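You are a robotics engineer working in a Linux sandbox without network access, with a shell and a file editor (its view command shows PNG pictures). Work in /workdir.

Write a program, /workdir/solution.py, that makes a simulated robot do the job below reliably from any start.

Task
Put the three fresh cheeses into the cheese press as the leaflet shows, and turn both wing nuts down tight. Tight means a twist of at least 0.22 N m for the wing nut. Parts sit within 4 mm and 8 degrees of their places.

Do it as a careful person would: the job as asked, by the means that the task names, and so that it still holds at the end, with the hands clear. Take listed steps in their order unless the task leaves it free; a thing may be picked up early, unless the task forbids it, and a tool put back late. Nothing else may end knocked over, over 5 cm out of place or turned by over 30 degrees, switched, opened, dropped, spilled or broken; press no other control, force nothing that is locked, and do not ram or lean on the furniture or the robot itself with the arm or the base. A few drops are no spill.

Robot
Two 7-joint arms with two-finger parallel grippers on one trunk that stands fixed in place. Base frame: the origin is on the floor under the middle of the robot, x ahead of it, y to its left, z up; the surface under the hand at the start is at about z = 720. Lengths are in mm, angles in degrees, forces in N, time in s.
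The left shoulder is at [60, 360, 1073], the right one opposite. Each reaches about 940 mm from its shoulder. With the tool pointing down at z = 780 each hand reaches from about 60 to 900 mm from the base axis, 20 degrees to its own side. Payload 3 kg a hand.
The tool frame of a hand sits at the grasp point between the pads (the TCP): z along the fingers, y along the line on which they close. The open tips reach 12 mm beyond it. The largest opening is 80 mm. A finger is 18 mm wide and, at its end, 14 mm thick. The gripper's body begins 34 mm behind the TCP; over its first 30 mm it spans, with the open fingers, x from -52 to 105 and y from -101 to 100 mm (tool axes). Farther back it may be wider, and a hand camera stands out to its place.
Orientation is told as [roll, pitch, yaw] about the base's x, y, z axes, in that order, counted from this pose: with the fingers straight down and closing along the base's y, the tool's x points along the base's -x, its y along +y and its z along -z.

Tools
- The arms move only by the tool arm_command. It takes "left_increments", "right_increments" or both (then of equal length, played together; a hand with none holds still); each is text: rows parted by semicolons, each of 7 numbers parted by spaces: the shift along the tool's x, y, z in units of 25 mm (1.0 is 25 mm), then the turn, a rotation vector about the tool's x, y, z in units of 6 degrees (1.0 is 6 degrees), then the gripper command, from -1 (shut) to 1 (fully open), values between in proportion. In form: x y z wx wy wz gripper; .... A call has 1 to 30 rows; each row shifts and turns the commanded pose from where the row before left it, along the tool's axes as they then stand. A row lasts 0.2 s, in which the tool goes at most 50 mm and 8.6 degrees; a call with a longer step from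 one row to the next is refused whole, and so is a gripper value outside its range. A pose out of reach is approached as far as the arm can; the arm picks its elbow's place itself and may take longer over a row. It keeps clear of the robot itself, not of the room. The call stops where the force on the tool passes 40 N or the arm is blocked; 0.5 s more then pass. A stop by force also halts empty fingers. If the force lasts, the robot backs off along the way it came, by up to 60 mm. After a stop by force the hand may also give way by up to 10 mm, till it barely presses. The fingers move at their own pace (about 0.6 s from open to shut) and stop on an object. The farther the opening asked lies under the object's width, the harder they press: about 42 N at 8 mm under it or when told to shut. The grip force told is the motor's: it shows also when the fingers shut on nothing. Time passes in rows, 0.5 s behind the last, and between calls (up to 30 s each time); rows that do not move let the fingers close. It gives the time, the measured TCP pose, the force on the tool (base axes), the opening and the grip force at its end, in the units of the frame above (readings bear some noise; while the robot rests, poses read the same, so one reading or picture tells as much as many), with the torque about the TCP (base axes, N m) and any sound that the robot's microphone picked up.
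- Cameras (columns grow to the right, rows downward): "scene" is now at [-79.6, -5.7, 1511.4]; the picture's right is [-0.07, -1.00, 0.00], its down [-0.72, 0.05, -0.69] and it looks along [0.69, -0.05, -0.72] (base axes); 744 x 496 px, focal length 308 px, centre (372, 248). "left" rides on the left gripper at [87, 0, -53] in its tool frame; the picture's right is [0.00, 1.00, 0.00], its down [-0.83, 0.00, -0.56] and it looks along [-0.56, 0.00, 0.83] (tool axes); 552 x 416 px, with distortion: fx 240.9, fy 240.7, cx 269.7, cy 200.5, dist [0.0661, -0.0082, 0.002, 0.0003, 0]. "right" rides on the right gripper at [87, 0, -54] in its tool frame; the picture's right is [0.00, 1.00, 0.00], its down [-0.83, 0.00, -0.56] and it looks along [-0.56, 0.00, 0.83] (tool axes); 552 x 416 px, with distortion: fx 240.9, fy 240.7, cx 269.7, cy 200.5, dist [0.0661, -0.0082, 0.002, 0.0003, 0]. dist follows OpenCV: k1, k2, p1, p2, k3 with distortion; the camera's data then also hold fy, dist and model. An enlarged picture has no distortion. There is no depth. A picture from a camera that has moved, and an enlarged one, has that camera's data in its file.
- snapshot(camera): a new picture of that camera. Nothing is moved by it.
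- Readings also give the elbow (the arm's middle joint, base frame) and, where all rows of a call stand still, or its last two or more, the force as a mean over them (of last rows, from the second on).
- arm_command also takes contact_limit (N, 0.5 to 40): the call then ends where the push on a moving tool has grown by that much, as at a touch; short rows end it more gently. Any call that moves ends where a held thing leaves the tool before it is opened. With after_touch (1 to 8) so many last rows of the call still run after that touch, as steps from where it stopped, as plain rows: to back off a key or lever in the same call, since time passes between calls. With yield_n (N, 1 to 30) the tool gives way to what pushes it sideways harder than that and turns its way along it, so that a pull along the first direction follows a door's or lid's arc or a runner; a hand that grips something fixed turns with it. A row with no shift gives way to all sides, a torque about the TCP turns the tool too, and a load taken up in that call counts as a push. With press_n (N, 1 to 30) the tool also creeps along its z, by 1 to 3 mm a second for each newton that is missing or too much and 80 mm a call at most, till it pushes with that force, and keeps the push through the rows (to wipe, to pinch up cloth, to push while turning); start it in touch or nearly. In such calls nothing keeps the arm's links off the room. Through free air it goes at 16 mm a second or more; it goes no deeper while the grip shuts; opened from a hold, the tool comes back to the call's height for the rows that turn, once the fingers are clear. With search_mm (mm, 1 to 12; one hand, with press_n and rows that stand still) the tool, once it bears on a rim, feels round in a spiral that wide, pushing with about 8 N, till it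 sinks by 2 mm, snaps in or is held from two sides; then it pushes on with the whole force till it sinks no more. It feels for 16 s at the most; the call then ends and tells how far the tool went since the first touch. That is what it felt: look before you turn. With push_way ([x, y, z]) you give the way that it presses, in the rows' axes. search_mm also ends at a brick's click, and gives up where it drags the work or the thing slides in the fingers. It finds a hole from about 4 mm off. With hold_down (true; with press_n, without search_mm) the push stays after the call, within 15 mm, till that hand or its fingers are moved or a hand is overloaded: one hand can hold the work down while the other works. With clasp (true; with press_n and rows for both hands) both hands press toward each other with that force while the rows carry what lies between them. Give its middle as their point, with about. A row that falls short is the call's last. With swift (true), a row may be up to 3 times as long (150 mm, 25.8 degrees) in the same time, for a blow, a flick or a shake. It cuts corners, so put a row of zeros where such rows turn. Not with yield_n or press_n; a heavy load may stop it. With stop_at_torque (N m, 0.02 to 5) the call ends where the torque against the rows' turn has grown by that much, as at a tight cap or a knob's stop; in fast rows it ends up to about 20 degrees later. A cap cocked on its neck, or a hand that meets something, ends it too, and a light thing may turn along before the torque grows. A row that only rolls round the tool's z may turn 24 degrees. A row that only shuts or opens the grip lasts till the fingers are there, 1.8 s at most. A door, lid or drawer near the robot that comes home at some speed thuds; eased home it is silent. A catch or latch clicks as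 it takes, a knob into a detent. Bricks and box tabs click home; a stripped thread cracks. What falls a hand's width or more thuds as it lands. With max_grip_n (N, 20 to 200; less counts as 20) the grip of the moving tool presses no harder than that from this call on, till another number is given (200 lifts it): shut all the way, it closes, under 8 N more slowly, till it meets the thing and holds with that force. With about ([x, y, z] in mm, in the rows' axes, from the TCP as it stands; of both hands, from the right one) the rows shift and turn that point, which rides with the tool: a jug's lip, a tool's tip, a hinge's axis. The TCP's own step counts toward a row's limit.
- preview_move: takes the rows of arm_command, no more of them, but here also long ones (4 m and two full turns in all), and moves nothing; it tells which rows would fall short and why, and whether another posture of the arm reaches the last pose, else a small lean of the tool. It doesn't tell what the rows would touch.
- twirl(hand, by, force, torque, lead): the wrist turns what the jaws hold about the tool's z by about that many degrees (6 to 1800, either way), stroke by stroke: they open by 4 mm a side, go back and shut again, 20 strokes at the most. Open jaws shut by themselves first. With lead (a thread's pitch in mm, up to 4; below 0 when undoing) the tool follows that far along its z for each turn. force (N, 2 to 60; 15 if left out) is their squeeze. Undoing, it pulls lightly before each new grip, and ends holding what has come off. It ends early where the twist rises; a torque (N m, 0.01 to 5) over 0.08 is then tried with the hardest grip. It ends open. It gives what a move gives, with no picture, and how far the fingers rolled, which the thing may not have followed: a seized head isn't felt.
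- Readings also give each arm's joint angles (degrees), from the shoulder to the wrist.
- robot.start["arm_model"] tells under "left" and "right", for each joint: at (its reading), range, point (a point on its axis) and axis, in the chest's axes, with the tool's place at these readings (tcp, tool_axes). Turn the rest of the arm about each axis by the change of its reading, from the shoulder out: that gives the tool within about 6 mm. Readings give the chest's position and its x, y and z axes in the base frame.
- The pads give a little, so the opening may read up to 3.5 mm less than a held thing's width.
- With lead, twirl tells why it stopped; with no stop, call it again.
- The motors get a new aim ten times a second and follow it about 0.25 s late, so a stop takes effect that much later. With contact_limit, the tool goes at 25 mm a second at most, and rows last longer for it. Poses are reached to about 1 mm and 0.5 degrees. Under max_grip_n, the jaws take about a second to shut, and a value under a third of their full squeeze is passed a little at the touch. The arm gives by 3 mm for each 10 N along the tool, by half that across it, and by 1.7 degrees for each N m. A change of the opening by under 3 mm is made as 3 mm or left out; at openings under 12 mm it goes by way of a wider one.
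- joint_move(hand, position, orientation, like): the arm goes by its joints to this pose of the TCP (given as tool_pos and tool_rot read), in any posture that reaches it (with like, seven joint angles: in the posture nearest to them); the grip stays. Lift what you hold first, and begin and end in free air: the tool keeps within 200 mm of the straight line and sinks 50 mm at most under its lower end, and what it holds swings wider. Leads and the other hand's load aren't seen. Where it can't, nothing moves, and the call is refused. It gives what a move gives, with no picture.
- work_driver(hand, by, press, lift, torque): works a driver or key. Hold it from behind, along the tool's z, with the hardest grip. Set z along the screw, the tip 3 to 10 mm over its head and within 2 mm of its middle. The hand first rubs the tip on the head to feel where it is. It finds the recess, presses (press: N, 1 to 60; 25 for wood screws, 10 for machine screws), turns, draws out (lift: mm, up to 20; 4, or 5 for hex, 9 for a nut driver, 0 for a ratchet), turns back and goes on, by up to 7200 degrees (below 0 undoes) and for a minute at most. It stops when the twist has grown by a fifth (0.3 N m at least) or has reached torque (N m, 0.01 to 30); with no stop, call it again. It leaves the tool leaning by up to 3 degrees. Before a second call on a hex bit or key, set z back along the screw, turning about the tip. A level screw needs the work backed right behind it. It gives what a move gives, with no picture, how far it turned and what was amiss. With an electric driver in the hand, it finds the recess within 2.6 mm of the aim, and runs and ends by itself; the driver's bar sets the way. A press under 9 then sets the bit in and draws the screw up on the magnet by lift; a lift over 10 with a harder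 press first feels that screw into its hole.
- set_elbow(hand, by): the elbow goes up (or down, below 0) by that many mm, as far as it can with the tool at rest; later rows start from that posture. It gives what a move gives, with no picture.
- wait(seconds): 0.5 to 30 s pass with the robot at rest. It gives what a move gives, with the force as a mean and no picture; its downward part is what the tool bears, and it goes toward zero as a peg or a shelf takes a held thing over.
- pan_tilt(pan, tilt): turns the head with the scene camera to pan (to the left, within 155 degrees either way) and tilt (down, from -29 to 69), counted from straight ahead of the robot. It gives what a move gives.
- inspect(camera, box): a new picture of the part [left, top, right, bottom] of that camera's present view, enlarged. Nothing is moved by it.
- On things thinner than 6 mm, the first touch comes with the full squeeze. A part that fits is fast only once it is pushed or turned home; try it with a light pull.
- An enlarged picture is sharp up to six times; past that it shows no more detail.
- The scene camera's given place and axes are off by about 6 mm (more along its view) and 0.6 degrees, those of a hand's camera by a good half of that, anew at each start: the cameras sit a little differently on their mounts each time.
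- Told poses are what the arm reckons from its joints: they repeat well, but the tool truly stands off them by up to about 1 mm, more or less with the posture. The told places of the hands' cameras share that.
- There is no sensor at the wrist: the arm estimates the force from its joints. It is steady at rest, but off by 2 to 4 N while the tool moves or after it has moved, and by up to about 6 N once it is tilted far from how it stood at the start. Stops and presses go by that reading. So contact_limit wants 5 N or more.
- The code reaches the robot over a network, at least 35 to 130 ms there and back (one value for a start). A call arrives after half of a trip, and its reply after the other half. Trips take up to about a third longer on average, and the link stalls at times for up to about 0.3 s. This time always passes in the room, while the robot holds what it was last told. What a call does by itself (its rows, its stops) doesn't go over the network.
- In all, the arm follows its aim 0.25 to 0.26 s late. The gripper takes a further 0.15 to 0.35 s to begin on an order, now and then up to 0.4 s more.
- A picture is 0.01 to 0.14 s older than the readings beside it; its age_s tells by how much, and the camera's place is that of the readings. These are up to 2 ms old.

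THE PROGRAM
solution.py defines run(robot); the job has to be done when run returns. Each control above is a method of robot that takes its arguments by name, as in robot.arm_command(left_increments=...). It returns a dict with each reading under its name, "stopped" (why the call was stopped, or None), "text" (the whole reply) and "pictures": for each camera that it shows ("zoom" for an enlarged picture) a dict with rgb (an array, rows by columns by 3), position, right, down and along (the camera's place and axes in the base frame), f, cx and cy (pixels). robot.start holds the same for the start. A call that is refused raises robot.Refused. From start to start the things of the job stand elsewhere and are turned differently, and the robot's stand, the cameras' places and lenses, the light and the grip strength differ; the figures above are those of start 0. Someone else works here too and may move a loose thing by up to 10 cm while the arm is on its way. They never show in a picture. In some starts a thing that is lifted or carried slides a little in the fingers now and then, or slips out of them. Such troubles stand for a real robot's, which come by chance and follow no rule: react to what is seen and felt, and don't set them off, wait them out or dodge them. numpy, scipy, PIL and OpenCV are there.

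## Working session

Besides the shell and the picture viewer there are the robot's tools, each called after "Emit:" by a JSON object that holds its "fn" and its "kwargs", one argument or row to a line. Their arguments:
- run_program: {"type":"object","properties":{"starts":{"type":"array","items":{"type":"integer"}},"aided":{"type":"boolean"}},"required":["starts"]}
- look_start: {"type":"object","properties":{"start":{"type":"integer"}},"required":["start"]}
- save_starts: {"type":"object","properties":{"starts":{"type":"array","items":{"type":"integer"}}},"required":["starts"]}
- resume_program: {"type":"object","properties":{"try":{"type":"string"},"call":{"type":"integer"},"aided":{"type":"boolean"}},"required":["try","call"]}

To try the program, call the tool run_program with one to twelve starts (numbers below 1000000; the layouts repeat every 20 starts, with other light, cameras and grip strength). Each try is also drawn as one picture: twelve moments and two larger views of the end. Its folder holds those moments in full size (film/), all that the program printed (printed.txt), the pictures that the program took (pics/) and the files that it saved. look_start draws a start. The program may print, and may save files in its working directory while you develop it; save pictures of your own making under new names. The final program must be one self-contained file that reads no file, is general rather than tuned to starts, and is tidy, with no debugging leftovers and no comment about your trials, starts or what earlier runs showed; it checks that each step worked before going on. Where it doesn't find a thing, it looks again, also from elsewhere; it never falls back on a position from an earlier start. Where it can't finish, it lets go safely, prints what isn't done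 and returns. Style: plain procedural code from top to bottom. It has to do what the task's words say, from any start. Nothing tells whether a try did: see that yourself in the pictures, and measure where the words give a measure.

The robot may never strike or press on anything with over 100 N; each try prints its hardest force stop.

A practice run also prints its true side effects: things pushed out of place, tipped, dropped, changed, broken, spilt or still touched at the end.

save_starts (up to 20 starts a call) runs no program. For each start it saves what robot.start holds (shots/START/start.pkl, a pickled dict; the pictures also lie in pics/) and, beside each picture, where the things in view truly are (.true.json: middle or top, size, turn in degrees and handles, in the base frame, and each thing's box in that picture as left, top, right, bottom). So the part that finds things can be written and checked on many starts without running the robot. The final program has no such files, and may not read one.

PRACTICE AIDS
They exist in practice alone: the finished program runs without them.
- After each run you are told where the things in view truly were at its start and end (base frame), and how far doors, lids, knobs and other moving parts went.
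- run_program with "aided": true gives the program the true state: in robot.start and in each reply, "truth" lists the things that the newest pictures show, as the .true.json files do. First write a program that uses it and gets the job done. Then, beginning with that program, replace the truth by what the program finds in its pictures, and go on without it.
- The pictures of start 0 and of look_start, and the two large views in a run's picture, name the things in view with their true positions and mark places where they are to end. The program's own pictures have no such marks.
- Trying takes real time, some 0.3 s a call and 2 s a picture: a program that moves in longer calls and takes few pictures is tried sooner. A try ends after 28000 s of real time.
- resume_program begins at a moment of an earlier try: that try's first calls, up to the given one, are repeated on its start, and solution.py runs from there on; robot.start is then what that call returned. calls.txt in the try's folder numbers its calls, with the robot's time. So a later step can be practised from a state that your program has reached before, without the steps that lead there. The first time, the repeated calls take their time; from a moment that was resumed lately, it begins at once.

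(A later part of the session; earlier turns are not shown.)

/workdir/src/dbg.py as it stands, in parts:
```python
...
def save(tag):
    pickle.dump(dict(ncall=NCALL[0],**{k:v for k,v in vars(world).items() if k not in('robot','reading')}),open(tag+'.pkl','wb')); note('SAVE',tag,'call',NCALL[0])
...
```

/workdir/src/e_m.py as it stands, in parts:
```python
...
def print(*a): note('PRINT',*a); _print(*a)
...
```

Emit:
{"fn": "run_program", "kwargs": {
  "starts": [176,177,178,179,180,181,182,183,184,185,186,187],
  "aided": false
}}

```text
start 176: the program ran to its end; ended at 1202 s after 735 calls; force stops 0; side effects: none; picture: runs/058_start176/film.png
truly, at the start (base frame, mm): press bed middle [741.0, 10.0, 802.0], turned -88.0 degrees; cheese mould middle [596.0, 211.0, 761.0], turned 100.0 degrees; fresh cheese middle [752.0, -230.0, 750.0], turned -54.0 degrees; wooden follower middle [810.0, 427.0, 746.0], turned 39.0 degrees; cheese mould middle [821.0, 216.0, 756.0], turned 82.0 degrees; fresh cheese middle [770.0, -438.0, 745.0], turned -141.0 degrees; wooden follower middle [706.0, 377.0, 751.0], turned -158.0 degrees; cheese mould middle [595.0, 371.0, 761.0], turned 151.0 degrees; fresh cheese middle [657.0, -307.0, 752.0], turned -133.0 degrees; wooden follower middle [692.0, 223.0, 751.0], turned -72.0 degrees; press beam middle [619.0, 6.0, 751.0], turned -88.0 degrees; wing nut middle [665.0, -445.0, 729.0], turned -10.0 degrees; wing nut middle [821.0, -297.0, 729.0], turned -104.0 degrees; draining board middle [691.0, 8.0, 731.0], turned -88.0 degrees; cheese press leaflet middle [1028.0, -181.0, 853.0], turned -97.0 degrees
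truly, at the end (base frame, mm): press bed middle [740.0, 10.0, 802.0], turned -88.0 degrees; cheese mould middle [743.0, -69.0, 787.0], turned 116.0 degrees; wooden follower middle [741.0, 10.0, 821.0], turned -5.0 degrees; cheese mould middle [741.0, 10.0, 787.0], turned 42.0 degrees; wooden follower middle [738.0, 87.0, 821.0], turned -179.0 degrees; cheese mould middle [737.0, 87.0, 787.0], turned 68.0 degrees; wooden follower middle [743.0, -70.0, 821.0], turned -53.0 degrees; press beam middle [739.0, 10.0, 851.0], turned -88.0 degrees; wing nut middle [744.0, -118.0, 871.0], turned 77.0 degrees; wing nut middle [736.0, 138.0, 871.0], turned 111.0 degrees; wrapped cheese middle [595.0, -670.0, 740.0], turned -94.0 degrees; pasta box middle [690.0, -690.0, 750.0], turned -87.0 degrees
The press is filled and both nuts are tight.

start 177: the program ran to its end; ended at 1285 s after 772 calls; force stops 0; side effects: none; picture: runs/058_start177/film.png
truly, at the start (base frame, mm): press bed middle [774.0, -7.0, 802.0], turned -87.0 degrees; cheese mould middle [639.0, 390.0, 761.0], turned 117.0 degrees; fresh cheese middle [769.0, -242.0, 750.0], turned -78.0 degrees; wooden follower middle [677.0, 276.0, 751.0], turned -74.0 degrees; cheese mould middle [582.0, 293.0, 758.0], turned -90.0 degrees; fresh cheese middle [797.0, -446.0, 746.0], turned -140.0 degrees; wooden follower middle [750.0, 200.0, 751.0], turned -60.0 degrees; cheese mould middle [845.0, 261.0, 756.0], turned 18.0 degrees; fresh cheese middle [679.0, -462.0, 745.0], turned 92.0 degrees; wooden follower middle [834.0, 350.0, 747.0], turned -132.0 degrees; press beam middle [652.0, -13.0, 751.0], turned -87.0 degrees; wing nut middle [614.0, -308.0, 729.0], turned -161.0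 degrees; wing nut middle [701.0, -358.0, 741.0], turned -74.0 degrees; draining board middle [724.0, -10.0, 731.0], turned -87.0 degrees
truly, at the end (base frame, mm): press bed middle [762.0, -8.0, 802.0], turned -93.0 degrees; cheese mould middle [764.0, 68.0, 787.0], turned 22.0 degrees; fresh cheese middle [763.0, 67.0, 780.0], turned -99.0 degrees; wooden follower middle [759.0, -88.0, 821.0], turned -67.0 degrees; cheese mould middle [759.0, -87.0, 787.0], turned 131.0 degrees; wooden follower middle [764.0, 68.0, 820.0], turned -78.0 degrees; cheese mould middle [763.0, -10.0, 787.0], turned -27.0 degrees; wooden follower middle [763.0, -10.0, 821.0], turned 180.0 degrees; press beam middle [761.0, -8.0, 851.0], turned -93.0 degrees; wing nut middle [768.0, 120.0, 870.0], turned -55.0 degrees; wing nut middle [756.0, -136.0, 871.0], turned 1.0 degrees; wrapped cheese middle [595.0, -720.0, 740.0], turned -94.0 degrees; pasta box middle [690.0, -740.0, 750.0], turned -87.0 degrees
The press is filled and both nuts are tight.

start 178: the program ran to its end; ended at 1370 s after 873 calls; force stops 0; side effects: none; picture: runs/058_start178/film.png
truly, at the start (base frame, mm): press bed middle [758.0, -147.0, 802.0], turned -90.0 degrees; cheese mould middle [844.0, 123.0, 756.0], turned 6.0 degrees; fresh cheese middle [701.0, -349.0, 752.0], turned 139.0 degrees; wooden follower middle [738.0, 47.0, 751.0], turned -113.0 degrees; cheese mould middle [655.0, 153.0, 761.0], turned -90.0 degrees; fresh cheese middle [568.0, -486.0, 743.0], turned -140.0 degrees; wooden follower middle [634.0, 58.0, 751.0], turned 119.0 degrees; cheese mould middle [575.0, 273.0, 756.0], turned -135.0 degrees; fresh cheese middle [734.0, -440.0, 750.0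], turned -49.0 degrees; wooden follower middle [834.0, 303.0, 741.0], turned -179.0 degrees; press beam middle [636.0, -146.0, 751.0], turned -90.0 degrees; wing nut middle [678.0, -597.0, 729.0], turned 14.0 degrees; wing nut middle [828.0, -497.0, 729.0], turned 2.0 degrees; draining board middle [708.0, -147.0, 731.0], turned -90.0 degrees
truly, at the end (base frame, mm): press bed middle [757.0, -148.0, 802.0], turned -91.0 degrees; cheese mould middle [759.0, -148.0, 787.0], turned -29.0 degrees; wooden follower middle [759.0, -70.0, 821.0], turned -36.0 degrees; cheese mould middle [757.0, -226.0, 787.0], turned -118.0 degrees; wooden follower middle [756.0, -226.0, 821.0], turned 58.0 degrees; cheese mould middle [759.0, -70.0, 787.0], turned 167.0 degrees; wooden follower middle [759.0, -148.0, 821.0], turned 139.0 degrees; press beam middle [758.0, -148.0, 851.0], turned -90.0 degrees; wing nut middle [758.0, -20.0, 871.0], turned 83.0 degrees; wing nut middle [756.0, -276.0, 871.0], turned -29.0 degrees
start the left nut: the nut has slipped out of the right hand
start the left nut: the nut has slipped out of the right hand
start the left nut: the nut has slipped out of the right hand
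The press is filled and both nuts are tight.

start 179: the program ran to its end; ended at 1266 s after 772 calls; force stops 0; side effects: none; picture: runs/058_start179/film.png
truly, at the start (base frame, mm): press bed middle [770.0, 10.0, 802.0], turned -90.0 degrees; cheese mould middle [684.0, 296.0, 761.0], turned 108.0 degrees; fresh cheese middle [588.0, -264.0, 745.0], turned 15.0 degrees; wooden follower middle [771.0, 310.0, 751.0], turned -121.0 degrees; cheese mould middle [858.0, 221.0, 756.0], turned 8.0 degrees; fresh cheese middle [808.0, -225.0, 750.0], turned 25.0 degrees; wooden follower middle [585.0, 231.0, 746.0], turned -8.0 degrees; cheese mould middle [695.0, 458.0, 756.0], turned -169.0 degrees; fresh cheese middle [706.0, -344.0, 752.0], turned -6.0 degrees; wooden follower middle [822.0, 444.0, 749.0], turned -131.0 degrees; press beam middle [648.0, 10.0, 751.0], turned -90.0 degrees; wing nut middle [722.0, -204.0, 739.0], turned -72.0 degrees; wing nut middle [655.0, -206.0, 741.0], turned -114.0 degrees; draining board middle [720.0, 10.0, 731.0], turned -90.0 degrees
truly, at the end (base frame, mm): press bed middle [770.0, 10.0, 802.0], turned -90.0 degrees; cheese mould middle [770.0, -67.0, 787.0], turned 109.0 degrees; wooden follower middle [770.0, 88.0, 821.0], turned -151.0 degrees; cheese mould middle [771.0, 11.0, 787.0], turned -40.0 degrees; fresh cheese middle [772.0, 11.0, 780.0], turned 100.0 degrees; wooden follower middle [769.0, -67.0, 821.0], turned -38.0 degrees; cheese mould middle [770.0, 88.0, 787.0], turned 98.0 degrees; wooden follower middle [772.0, 10.0, 821.0], turned 170.0 degrees; press beam middle [771.0, 11.0, 851.0], turned -90.0 degrees; wing nut middle [770.0, -118.0, 871.0], turned -19.0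 degrees; wing nut middle [771.0, 138.0, 871.0], turned 132.0 degrees; wrapped cheese middle [595.0, -670.0, 740.0], turned -94.0 degrees; pasta box middle [690.0, -690.0, 750.0], turned -87.0 degrees
The press is filled and both nuts are tight.

start 180: the program ran to its end; ended at 1260 s after 774 calls; force stops 0; side effects: none; picture: runs/058_start180/film.png
truly, at the start (base frame, mm): press bed middle [801.0, -42.0, 802.0], turned 88.0 degrees; cheese mould middle [678.0, 165.0, 761.0], turned -90.0 degrees; fresh cheese middle [718.0, -280.0, 752.0], turned -79.0 degrees; wooden follower middle [753.0, 192.0, 751.0], turned -100.0 degrees; cheese mould middle [678.0, 255.0, 761.0], turned -90.0 degrees; fresh cheese middle [817.0, -484.0, 746.0], turned 15.0 degrees; wooden follower middle [831.0, 253.0, 751.0], turned -169.0 degrees; cheese mould middle [612.0, 408.0, 756.0], turned 75.0 degrees; fresh cheese middle [791.0, -363.0, 750.0], turned -157.0 degrees; wooden follower middle [757.0, 399.0, 747.0], turned 70.0 degrees; press beam middle [663.0, -45.0, 751.0], turned -90.0 degrees; wing nut middle [615.0, -334.0, 729.0], turned -179.0 degrees; wing nut middle [674.0, -477.0, 731.0], turned -177.0 degrees; draining board middle [735.0, -45.0, 731.0], turned -90.0 degrees
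truly, at the end (base frame, mm): press bed middle [789.0, -43.0, 802.0], turned 91.0 degrees; cheese mould middle [791.0, -119.0, 787.0], turned 171.0 degrees; wooden follower middle [789.0, 34.0, 821.0], turned -144.0 degrees; cheese mould middle [790.0, -44.0, 787.0], turned -74.0 degrees; wooden follower middle [791.0, -45.0, 821.0], turned 144.0 degrees; cheese mould middle [788.0, 35.0, 787.0], turned -20.0 degrees; wooden follower middle [791.0, -119.0, 821.0], turned -48.0 degrees; press beam middle [790.0, -43.0, 851.0], turned -89.0 degrees; wing nut middle [787.0, 85.0, 871.0], turned -18.0 degrees; wing nut middle [792.0, -171.0, 870.0], turned 71.0 degrees; wrapped cheese middle [595.0, -720.0, 740.0], turned -94.0 degrees; pasta box middle [690.0, -740.0, 750.0], turned -87.0 degrees
The press is filled and both nuts are tight.

start 181: the program ran to its end; ended at 1241 s after 776 calls; force stops 0; side effects: none; picture: runs/058_start181/film.png
truly, at the start (base frame, mm): press bed middle [779.0, 90.0, 802.0], turned -92.0 degrees; cheese mould middle [649.0, 306.0, 761.0], turned -76.0 degrees; fresh cheese middle [631.0, -122.0, 752.0], turned 80.0 degrees; wooden follower middle [743.0, 356.0, 751.0], turned -35.0 degrees; cheese mould middle [605.0, 475.0, 756.0], turned 87.0 degrees; fresh cheese middle [663.0, -193.0, 752.0], turned -92.0 degrees; wooden follower middle [838.0, 380.0, 751.0], turned 0.0 degrees; cheese mould middle [750.0, 481.0, 761.0], turned -75.0 degrees; fresh cheese middle [583.0, -246.0, 745.0], turned 116.0 degrees; wooden follower middle [657.0, 388.0, 751.0], turned 79.0 degrees; press beam middle [657.0, 95.0, 751.0], turned -92.0 degrees; wing nut middle [843.0, -176.0, 729.0], turned 83.0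 degrees; wing nut middle [796.0, -307.0, 739.0], turned 77.0 degrees; draining board middle [729.0, 92.0, 731.0], turned -92.0 degrees
truly, at the end (base frame, mm): press bed middle [778.0, 89.0, 802.0], turned -93.0 degrees; cheese mould middle [775.0, 12.0, 787.0], turned -79.0 degrees; wooden follower middle [783.0, 166.0, 821.0], turned -67.0 degrees; cheese mould middle [783.0, 167.0, 787.0], turned -16.0 degrees; wooden follower middle [778.0, 89.0, 821.0], turned -47.0 degrees; cheese mould middle [778.0, 88.0, 787.0], turned -94.0 degrees; wooden follower middle [776.0, 11.0, 821.0], turned 76.0 degrees; press beam middle [779.0, 89.0, 851.0], turned -93.0 degrees; wing nut middle [772.0, -38.0, 870.0], turned -111.0 degrees; wing nut middle [784.0, 217.0, 871.0], turned -47.0 degrees; wrapped cheese middle [595.0, -620.0, 740.0], turned -94.0 degrees; pasta box middle [690.0, -640.0, 750.0], turned -87.0 degrees
The press is filled and both nuts are tight.

start 182: the program ran to its end; ended at 1344 s after 826 calls; force stops 0; side effects: none; picture: runs/058_start182/film.png
truly, at the start (base frame, mm): press bed middle [769.0, -72.0, 802.0], turned -88.0 degrees; cheese mould middle [669.0, 162.0, 761.0], turned 19.0 degrees; fresh cheese middle [630.0, -331.0, 752.0], turned -170.0 degrees; wooden follower middle [774.0, 121.0, 751.0], turned -3.0 degrees; cheese mould middle [839.0, 321.0, 757.0], turned 6.0 degrees; fresh cheese middle [722.0, -363.0, 752.0], turned -86.0 degrees; wooden follower middle [645.0, 378.0, 741.0], turned 26.0 degrees; cheese mould middle [671.0, 259.0, 761.0], turned 164.0 degrees; fresh cheese middle [797.0, -289.0, 750.0], turned 97.0 degrees; wooden follower middle [777.0, 242.0, 751.0],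 turned -14.0 degrees; press beam middle [647.0, -76.0, 751.0], turned -88.0 degrees; wing nut middle [822.0, -393.0, 739.0], turned 162.0 degrees; wing nut middle [825.0, -467.0, 739.0], turned -120.0 degrees; draining board middle [719.0, -74.0, 731.0], turned -88.0 degrees
truly, at the end (base frame, mm): press bed middle [768.0, -73.0, 802.0], turned -89.0 degrees; cheese mould middle [770.0, -152.0, 787.0], turned -71.0 degrees; wooden follower middle [769.0, -74.0, 821.0], turned -2.0 degrees; cheese mould middle [769.0, -74.0, 787.0], turned -43.0 degrees; wooden follower middle [770.0, -151.0, 821.0], turned -134.0 degrees; cheese mould middle [768.0, 5.0, 787.0], turned 82.0 degrees; wooden follower middle [767.0, 6.0, 821.0], turned 58.0 degrees; press beam middle [769.0, -73.0, 851.0], turned -89.0 degrees; wing nut middle [766.0, 55.0, 871.0], turned 136.0 degrees; wing nut middle [770.0, -201.0, 871.0], turned 23.0 degrees; wrapped cheese middle [595.0, -720.0, 740.0], turned -94.0 degrees; pasta box middle [690.0, -740.0, 750.0], turned -87.0 degrees
put the middle cheese in: the cheese has slipped out of the right hand
start the left nut: the nut has slipped out of the right hand
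The press is filled and both nuts are tight.

start 183: the program ran to its end; ended at 1326 s after 778 calls; force stops 0; side effects: none; picture: runs/058_start183/film.png
truly, at the start (base frame, mm): press bed middle [754.0, 44.0, 802.0], turned -90.0 degrees; cheese mould middle [680.0, 250.0, 761.0], turned 92.0 degrees; fresh cheese middle [583.0, -173.0, 747.0], turned -98.0 degrees; wooden follower middle [824.0, 262.0, 749.0], turned 115.0 degrees; cheese mould middle [648.0, 343.0, 761.0], turned -90.0 degrees; fresh cheese middle [719.0, -163.0, 750.0], turned -61.0 degrees; wooden follower middle [840.0, 364.0, 746.0], turned 159.0 degrees; cheese mould middle [574.0, 440.0, 757.0], turned 48.0 degrees; fresh cheese middle [654.0, -356.0, 752.0], turned 58.0 degrees; wooden follower middle [581.0, 246.0, 749.0], turned 84.0 degrees; press beam middle [632.0, 43.0, 751.0], turned -90.0 degrees; wing nut middle [803.0, -165.0, 739.0], turned 125.0 degrees; wing nut middle [832.0, -350.0, 729.0], turned -102.0 degrees; draining board middle [704.0, 44.0, 731.0], turned -90.0 degrees
truly, at the end (base frame, mm): press bed middle [754.0, 43.0, 802.0], turned -90.0 degrees; cheese mould middle [754.0, 44.0, 787.0], turned 107.0 degrees; wooden follower middle [755.0, 44.0, 821.0], turned 74.0 degrees; cheese mould middle [755.0, -34.0, 787.0], turned -50.0 degrees; wooden follower middle [754.0, 122.0, 821.0], turned -142.0 degrees; cheese mould middle [754.0, 122.0, 787.0], turned -54.0 degrees; wooden follower middle [755.0, -34.0, 821.0], turned 172.0 degrees; press beam middle [755.0, 43.0, 851.0], turned -90.0 degrees; wing nut middle [753.0, -85.0, 870.0], turned -90.0 degrees; wing nut middle [754.0, 171.0, 871.0], turned -72.0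 degrees; wrapped cheese middle [595.0, -620.0, 740.0], turned -94.0 degrees; pasta box middle [690.0, -640.0, 750.0], turned -87.0 degrees
The press is filled and both nuts are tight.

start 184: the program ran to its end; ended at 1356 s after 811 calls; force stops 0; side effects: none; picture: runs/058_start184/film.png
truly, at the start (base frame, mm): press bed middle [820.0, -90.0, 802.0], turned -90.0 degrees; cheese mould middle [699.0, 136.0, 761.0], turned -179.0 degrees; fresh cheese middle [700.0, -286.0, 752.0], turned 36.0 degrees; wooden follower middle [638.0, 38.0, 746.0], turned -2.0 degrees; cheese mould middle [795.0, 159.0, 761.0], turned 125.0 degrees; fresh cheese middle [798.0, -530.0, 746.0], turned -32.0 degrees; wooden follower middle [901.0, 153.0, 747.0], turned -51.0 degrees; cheese mould middle [745.0, 359.0, 756.0], turned 12.0 degrees; fresh cheese middle [712.0, -369.0, 752.0], turned 22.0 degrees; wooden follower middle [832.0, 345.0, 748.0], turned 34.0 degrees; press beam middle [698.0, -90.0, 751.0], turned -90.0 degrees; wing nut middle [636.0, -504.0, 729.0], turned 95.0 degrees; wing nut middle [783.0, -363.0, 739.0], turned 16.0 degrees; draining board middle [770.0, -90.0, 731.0], turned -90.0 degrees; cheese press leaflet middle [1038.0, -334.0, 853.0], turned -78.0 degrees
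truly, at the end (base frame, mm): press bed middle [791.0, -74.0, 802.0], turned -84.0 degrees; cheese mould middle [800.0, -153.0, 787.0], turned 142.0 degrees; wooden follower middle [800.0, -153.0, 821.0], turned 47.0 degrees; cheese mould middle [792.0, -75.0, 787.0], turned 151.0 degrees; wooden follower middle [793.0, -76.0, 821.0], turned -44.0 degrees; cheese mould middle [783.0, 3.0, 787.0], turned -74.0 degrees; wooden follower middle [783.0, 2.0, 821.0], turned -47.0 degrees; press beam middle [791.0, -74.0, 851.0], turned -84.0 degrees; wing nut middle [778.0, 53.0, 871.0], turned 123.0 degrees; wing nut middle [805.0, -202.0, 870.0], turned -122.0 degrees; wrapped cheese middle [645.0, -770.0, 740.0], turned -94.0 degrees
The press is filled and both nuts are tight.

start 185: the program ran to its end; ended at 1402 s after 853 calls; force stops 0; side effects: none; picture: runs/058_start185/film.png
truly, at the start (base frame, mm): press bed middle [747.0, -42.0, 802.0], turned -93.0 degrees; cheese mould middle [835.0, 272.0, 759.0], turned -139.0 degrees; fresh cheese middle [763.0, -240.0, 750.0], turned -154.0 degrees; wooden follower middle [754.0, 148.0, 751.0], turned 98.0 degrees; cheese mould middle [690.0, 264.0, 761.0], turned -93.0 degrees; fresh cheese middle [727.0, -488.0, 745.0], turned -39.0 degrees; wooden follower middle [834.0, 171.0, 747.0], turned 81.0 degrees; cheese mould middle [578.0, 356.0, 756.0], turned -19.0 degrees; fresh cheese middle [662.0, -328.0, 752.0], turned 179.0 degrees; wooden follower middle [749.0, 396.0, 748.0], turned 26.0 degrees; press beam middle [625.0, -36.0, 751.0], turned -93.0 degrees; wing nut middle [662.0, -405.0, 741.0], turned 69.0 degrees; wing nut middle [804.0, -356.0, 729.0], turned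 -171.0 degrees; draining board middle [697.0, -39.0, 731.0], turned -93.0 degrees
truly, at the end (base frame, mm): press bed middle [746.0, -42.0, 802.0], turned -93.0 degrees; cheese mould middle [747.0, -42.0, 787.0], turned 175.0 degrees; fresh cheese middle [747.0, -43.0, 780.0], turned -82.0 degrees; wooden follower middle [751.0, 35.0, 821.0], turned -173.0 degrees; cheese mould middle [742.0, -121.0, 787.0], turned -90.0 degrees; wooden follower middle [747.0, -42.0, 821.0], turned 33.0 degrees; cheese mould middle [751.0, 35.0, 787.0], turned -118.0 degrees; wooden follower middle [742.0, -122.0, 820.0], turned -78.0 degrees; press beam middle [746.0, -42.0, 850.0], turned -93.0 degrees; wing nut middle [738.0, -170.0, 870.0], turned 130.0 degrees; wing nut middle [753.0, 85.0, 871.0], turned -110.0 degrees; wrapped cheese middle [595.0, -720.0, 740.0], turned -94.0 degrees; pasta box middle [690.0, -740.0, 750.0], turned -87.0 degrees
put the right mould in: a mould is not where it was
put the left cheese in: the cheese has slipped out of the right hand
put the beam on: the beam has slipped out of the right hand
The press is filled and both nuts are tight.

start 186: the program ran to its end; ended at 1257 s after 777 calls; force stops 0; side effects: none; picture: runs/058_start186/film.png
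truly, at the start (base frame, mm): press bed middle [772.0, 47.0, 802.0], turned -90.0 degrees; cheese mould middle [584.0, 151.0, 756.0], turned -1.0 degrees; fresh cheese middle [791.0, -292.0, 750.0], turned 109.0 degrees; wooden follower middle [756.0, 331.0, 751.0], turned -85.0 degrees; cheese mould middle [668.0, 347.0, 761.0], turned -90.0 degrees; fresh cheese middle [585.0, -195.0, 745.0], turned 141.0 degrees; wooden follower middle [851.0, 357.0, 747.0], turned 130.0 degrees; cheese mould middle [649.0, 468.0, 761.0], turned 114.0 degrees; fresh cheese middle [586.0, -330.0, 745.0], turned -2.0 degrees; wooden follower middle [780.0, 464.0, 751.0], turned 169.0 degrees; press beam middle [650.0, 47.0, 751.0], turned -90.0 degrees; wing nut middle [793.0, -396.0, 729.0], turned -26.0 degrees; wing nut middle [603.0, -267.0, 729.0], turned 125.0 degrees; draining board middle [722.0, 47.0, 731.0], turned -90.0 degrees
truly, at the end (base frame, mm): press bed middle [772.0, 47.0, 802.0], turned -91.0 degrees; cheese mould middle [772.0, 124.0, 787.0], turned -72.0 degrees; wooden follower middle [771.0, -30.0, 821.0], turned -85.0 degrees; cheese mould middle [773.0, 47.0, 787.0], turned -95.0 degrees; wooden follower middle [773.0, 46.0, 821.0], turned 85.0 degrees; cheese mould middle [771.0, -30.0, 787.0], turned 99.0 degrees; wooden follower middle [771.0, 124.0, 821.0], turned 138.0 degrees; press beam middle [772.0, 48.0, 851.0], turned -91.0 degrees; wing nut middle [773.0, 175.0, 871.0], turned -100.0 degrees; wing nut middle [770.0, -81.0, 871.0], turned -111.0 degrees; wrapped cheese middle [595.0, -620.0, 740.0], turned -94.0 degrees; pasta box middle [690.0, -640.0, 750.0], turned -87.0 degrees
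put the left cheese in: a cheese is not where it was
The press is filled and both nuts are tight.

start 187: the program ran to its end; ended at 1250 s after 749 calls; force stops 0; side effects: none; picture: runs/058_start187/film.png
truly, at the start (base frame, mm): press bed middle [758.0, -12.0, 802.0], turned -97.0 degrees; cheese mould middle [641.0, 159.0, 761.0], turned -176.0 degrees; fresh cheese middle [587.0, -248.0, 746.0], turned 179.0 degrees; wooden follower middle [848.0, 266.0, 747.0], turned -82.0 degrees; cheese mould middle [592.0, 256.0, 758.0], turned -177.0 degrees; fresh cheese middle [811.0, -410.0, 750.0], turned 138.0 degrees; wooden follower middle [854.0, 383.0, 741.0], turned -86.0 degrees; cheese mould middle [681.0, 394.0, 756.0], turned -138.0 degrees; fresh cheese middle [709.0, -338.0, 752.0], turned -88.0 degrees; wooden follower middle [757.0, 193.0, 751.0], turned -133.0 degrees; press beam middle [643.0, -55.0, 751.0], turned -91.0 degrees; wing nut middle [712.0, -485.0, 731.0], turned 157.0 degrees; wing nut middle [718.0, -274.0, 738.0], turned 86.0 degrees; draining board middle [715.0, -56.0, 731.0], turned -91.0 degrees; cheese press leaflet middle [975.0, -119.0, 853.0], turned -96.0 degrees
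truly, at the end (base frame, mm): press bed middle [757.0, -12.0, 802.0], turned -97.0 degrees; cheese mould middle [748.0, -89.0, 787.0], turned 147.0 degrees; wooden follower middle [757.0, -13.0, 821.0], turned -134.0 degrees; cheese mould middle [757.0, -13.0, 787.0], turned 122.0 degrees; wooden follower middle [767.0, 65.0, 821.0], turned -36.0 degrees; cheese mould middle [767.0, 65.0, 787.0], turned 123.0 degrees; wooden follower middle [749.0, -90.0, 821.0], turned -141.0 degrees; press beam middle [757.0, -12.0, 851.0], turned -97.0 degrees; wing nut middle [740.0, -139.0, 870.0], turned -90.0 degrees; wing nut middle [773.0, 115.0, 871.0], turned -68.0 degrees; wrapped cheese middle [595.0, -720.0, 740.0], turned -94.0 degrees; pasta box middle [690.0, -740.0, 750.0], turned -87.0 degrees
The press is filled and both nuts are tight.
```

View /workdir/runs/058_start178/film.png

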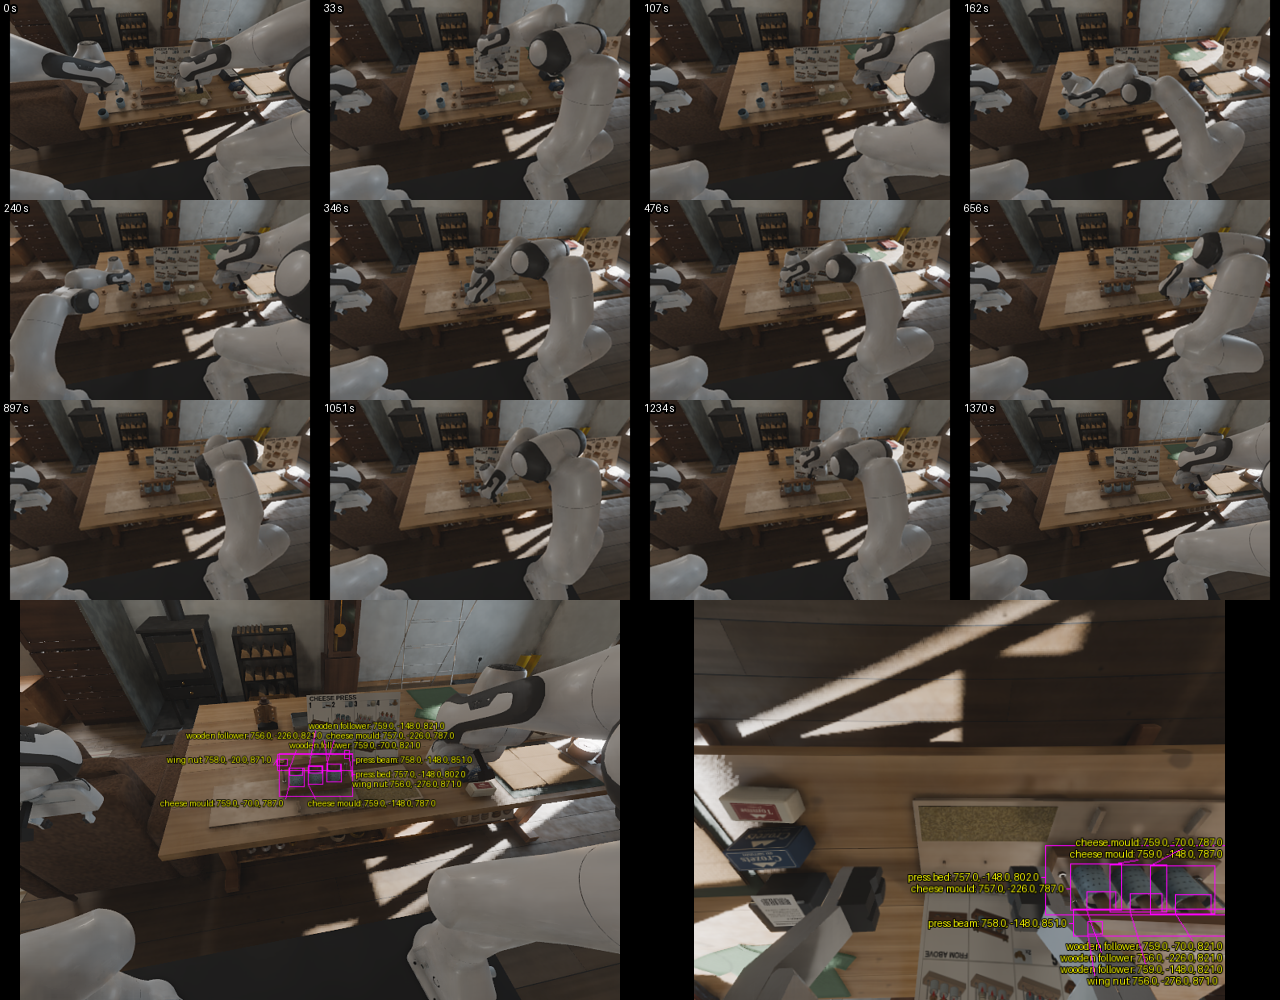

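```bash
cd /workdir && ls runs/058_start185 runs/058_start185/film && cp solution.py bak/solution_058.py && cp -r src bak/src_058 && python3 -c "
from PIL import Image
print(Image.open('runs/058_start185/film.png').size)"
```

```text
runs/058_start185:
calls.txt
film
film.png
pics
printed.txt
solution.py

runs/058_start185/film:
00_0s.png
01_32s.png
02_107s.png
03_157s.png
04_227s.png
05_321s.png
06_503s.png
07_694s.png
08_909s.png
09_1062s.png
10_1245s.png
11_1402s.png
(1280, 1000)
```

```bash
cd /workdir && cat > dev/ends.py <<'X'
import sys,glob,re
from PIL import Image, ImageDraw
runs=sorted(glob.glob(f'runs/{sys.argv[1]}_start*'))
W,H=400,260
sheet=Image.new('RGB',(W*4,H*((len(runs)+3)//4)))
for i,r in enumerate(runs):
    f=sorted(glob.glob(r+'/film/*.png'))[-1]
    im=Image.open(f).convert('RGB')
    w,h=im.size
    im=im.crop((int(w*.25),int(h*.25),int(w*.72),int(h*.25+w*.47*H/W))).resize((W,H),Image.LANCZOS)
    im=im.point(lambda v:min(255,int(255*(v/255)**0.7)))
    ImageDraw.Draw(im).text((4,4),r[-3:],fill=(255,255,0))
    sheet.paste(im,(W*(i%4),H*(i//4)))
sheet.save(f'/tmp/ends_{sys.argv[1]}.png')
X
python3 dev/ends.py 058; tail -30 runs/058_start185/calls.txt | cut -c1-200; grep -il "crack" runs/058_*/calls.txt | head
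```

```text
824 1333.8 s arm_command
825 1335.0 s arm_command
826 1340.6 s arm_command
827 1340.7 s inspect
828 1343.6 s arm_command
829 1345.5 s arm_command
830 1351.8 s arm_command
831 1353.4 s arm_command
832 1355.2 s arm_command
833 1359.5 s arm_command
834 1360.2 s arm_command
835 1362.1 s joint_move
836 1363.2 s arm_command
837 1367.7 s arm_command
838 1367.7 s inspect
839 1370.4 s arm_command
840 1372.2 s arm_command
841 1374.2 s arm_command
842 1375.9 s arm_command
843 1377.7 s arm_command
844 1382.3 s arm_command
845 1383.5 s arm_command
846 1387.9 s arm_command
847 1388.0 s inspect
848 1390.7 s arm_command
849 1392.5 s arm_command
850 1394.3 s arm_command
851 1395.9 s arm_command
852 1397.7 s arm_command
853 1402.0 s arm_command
```

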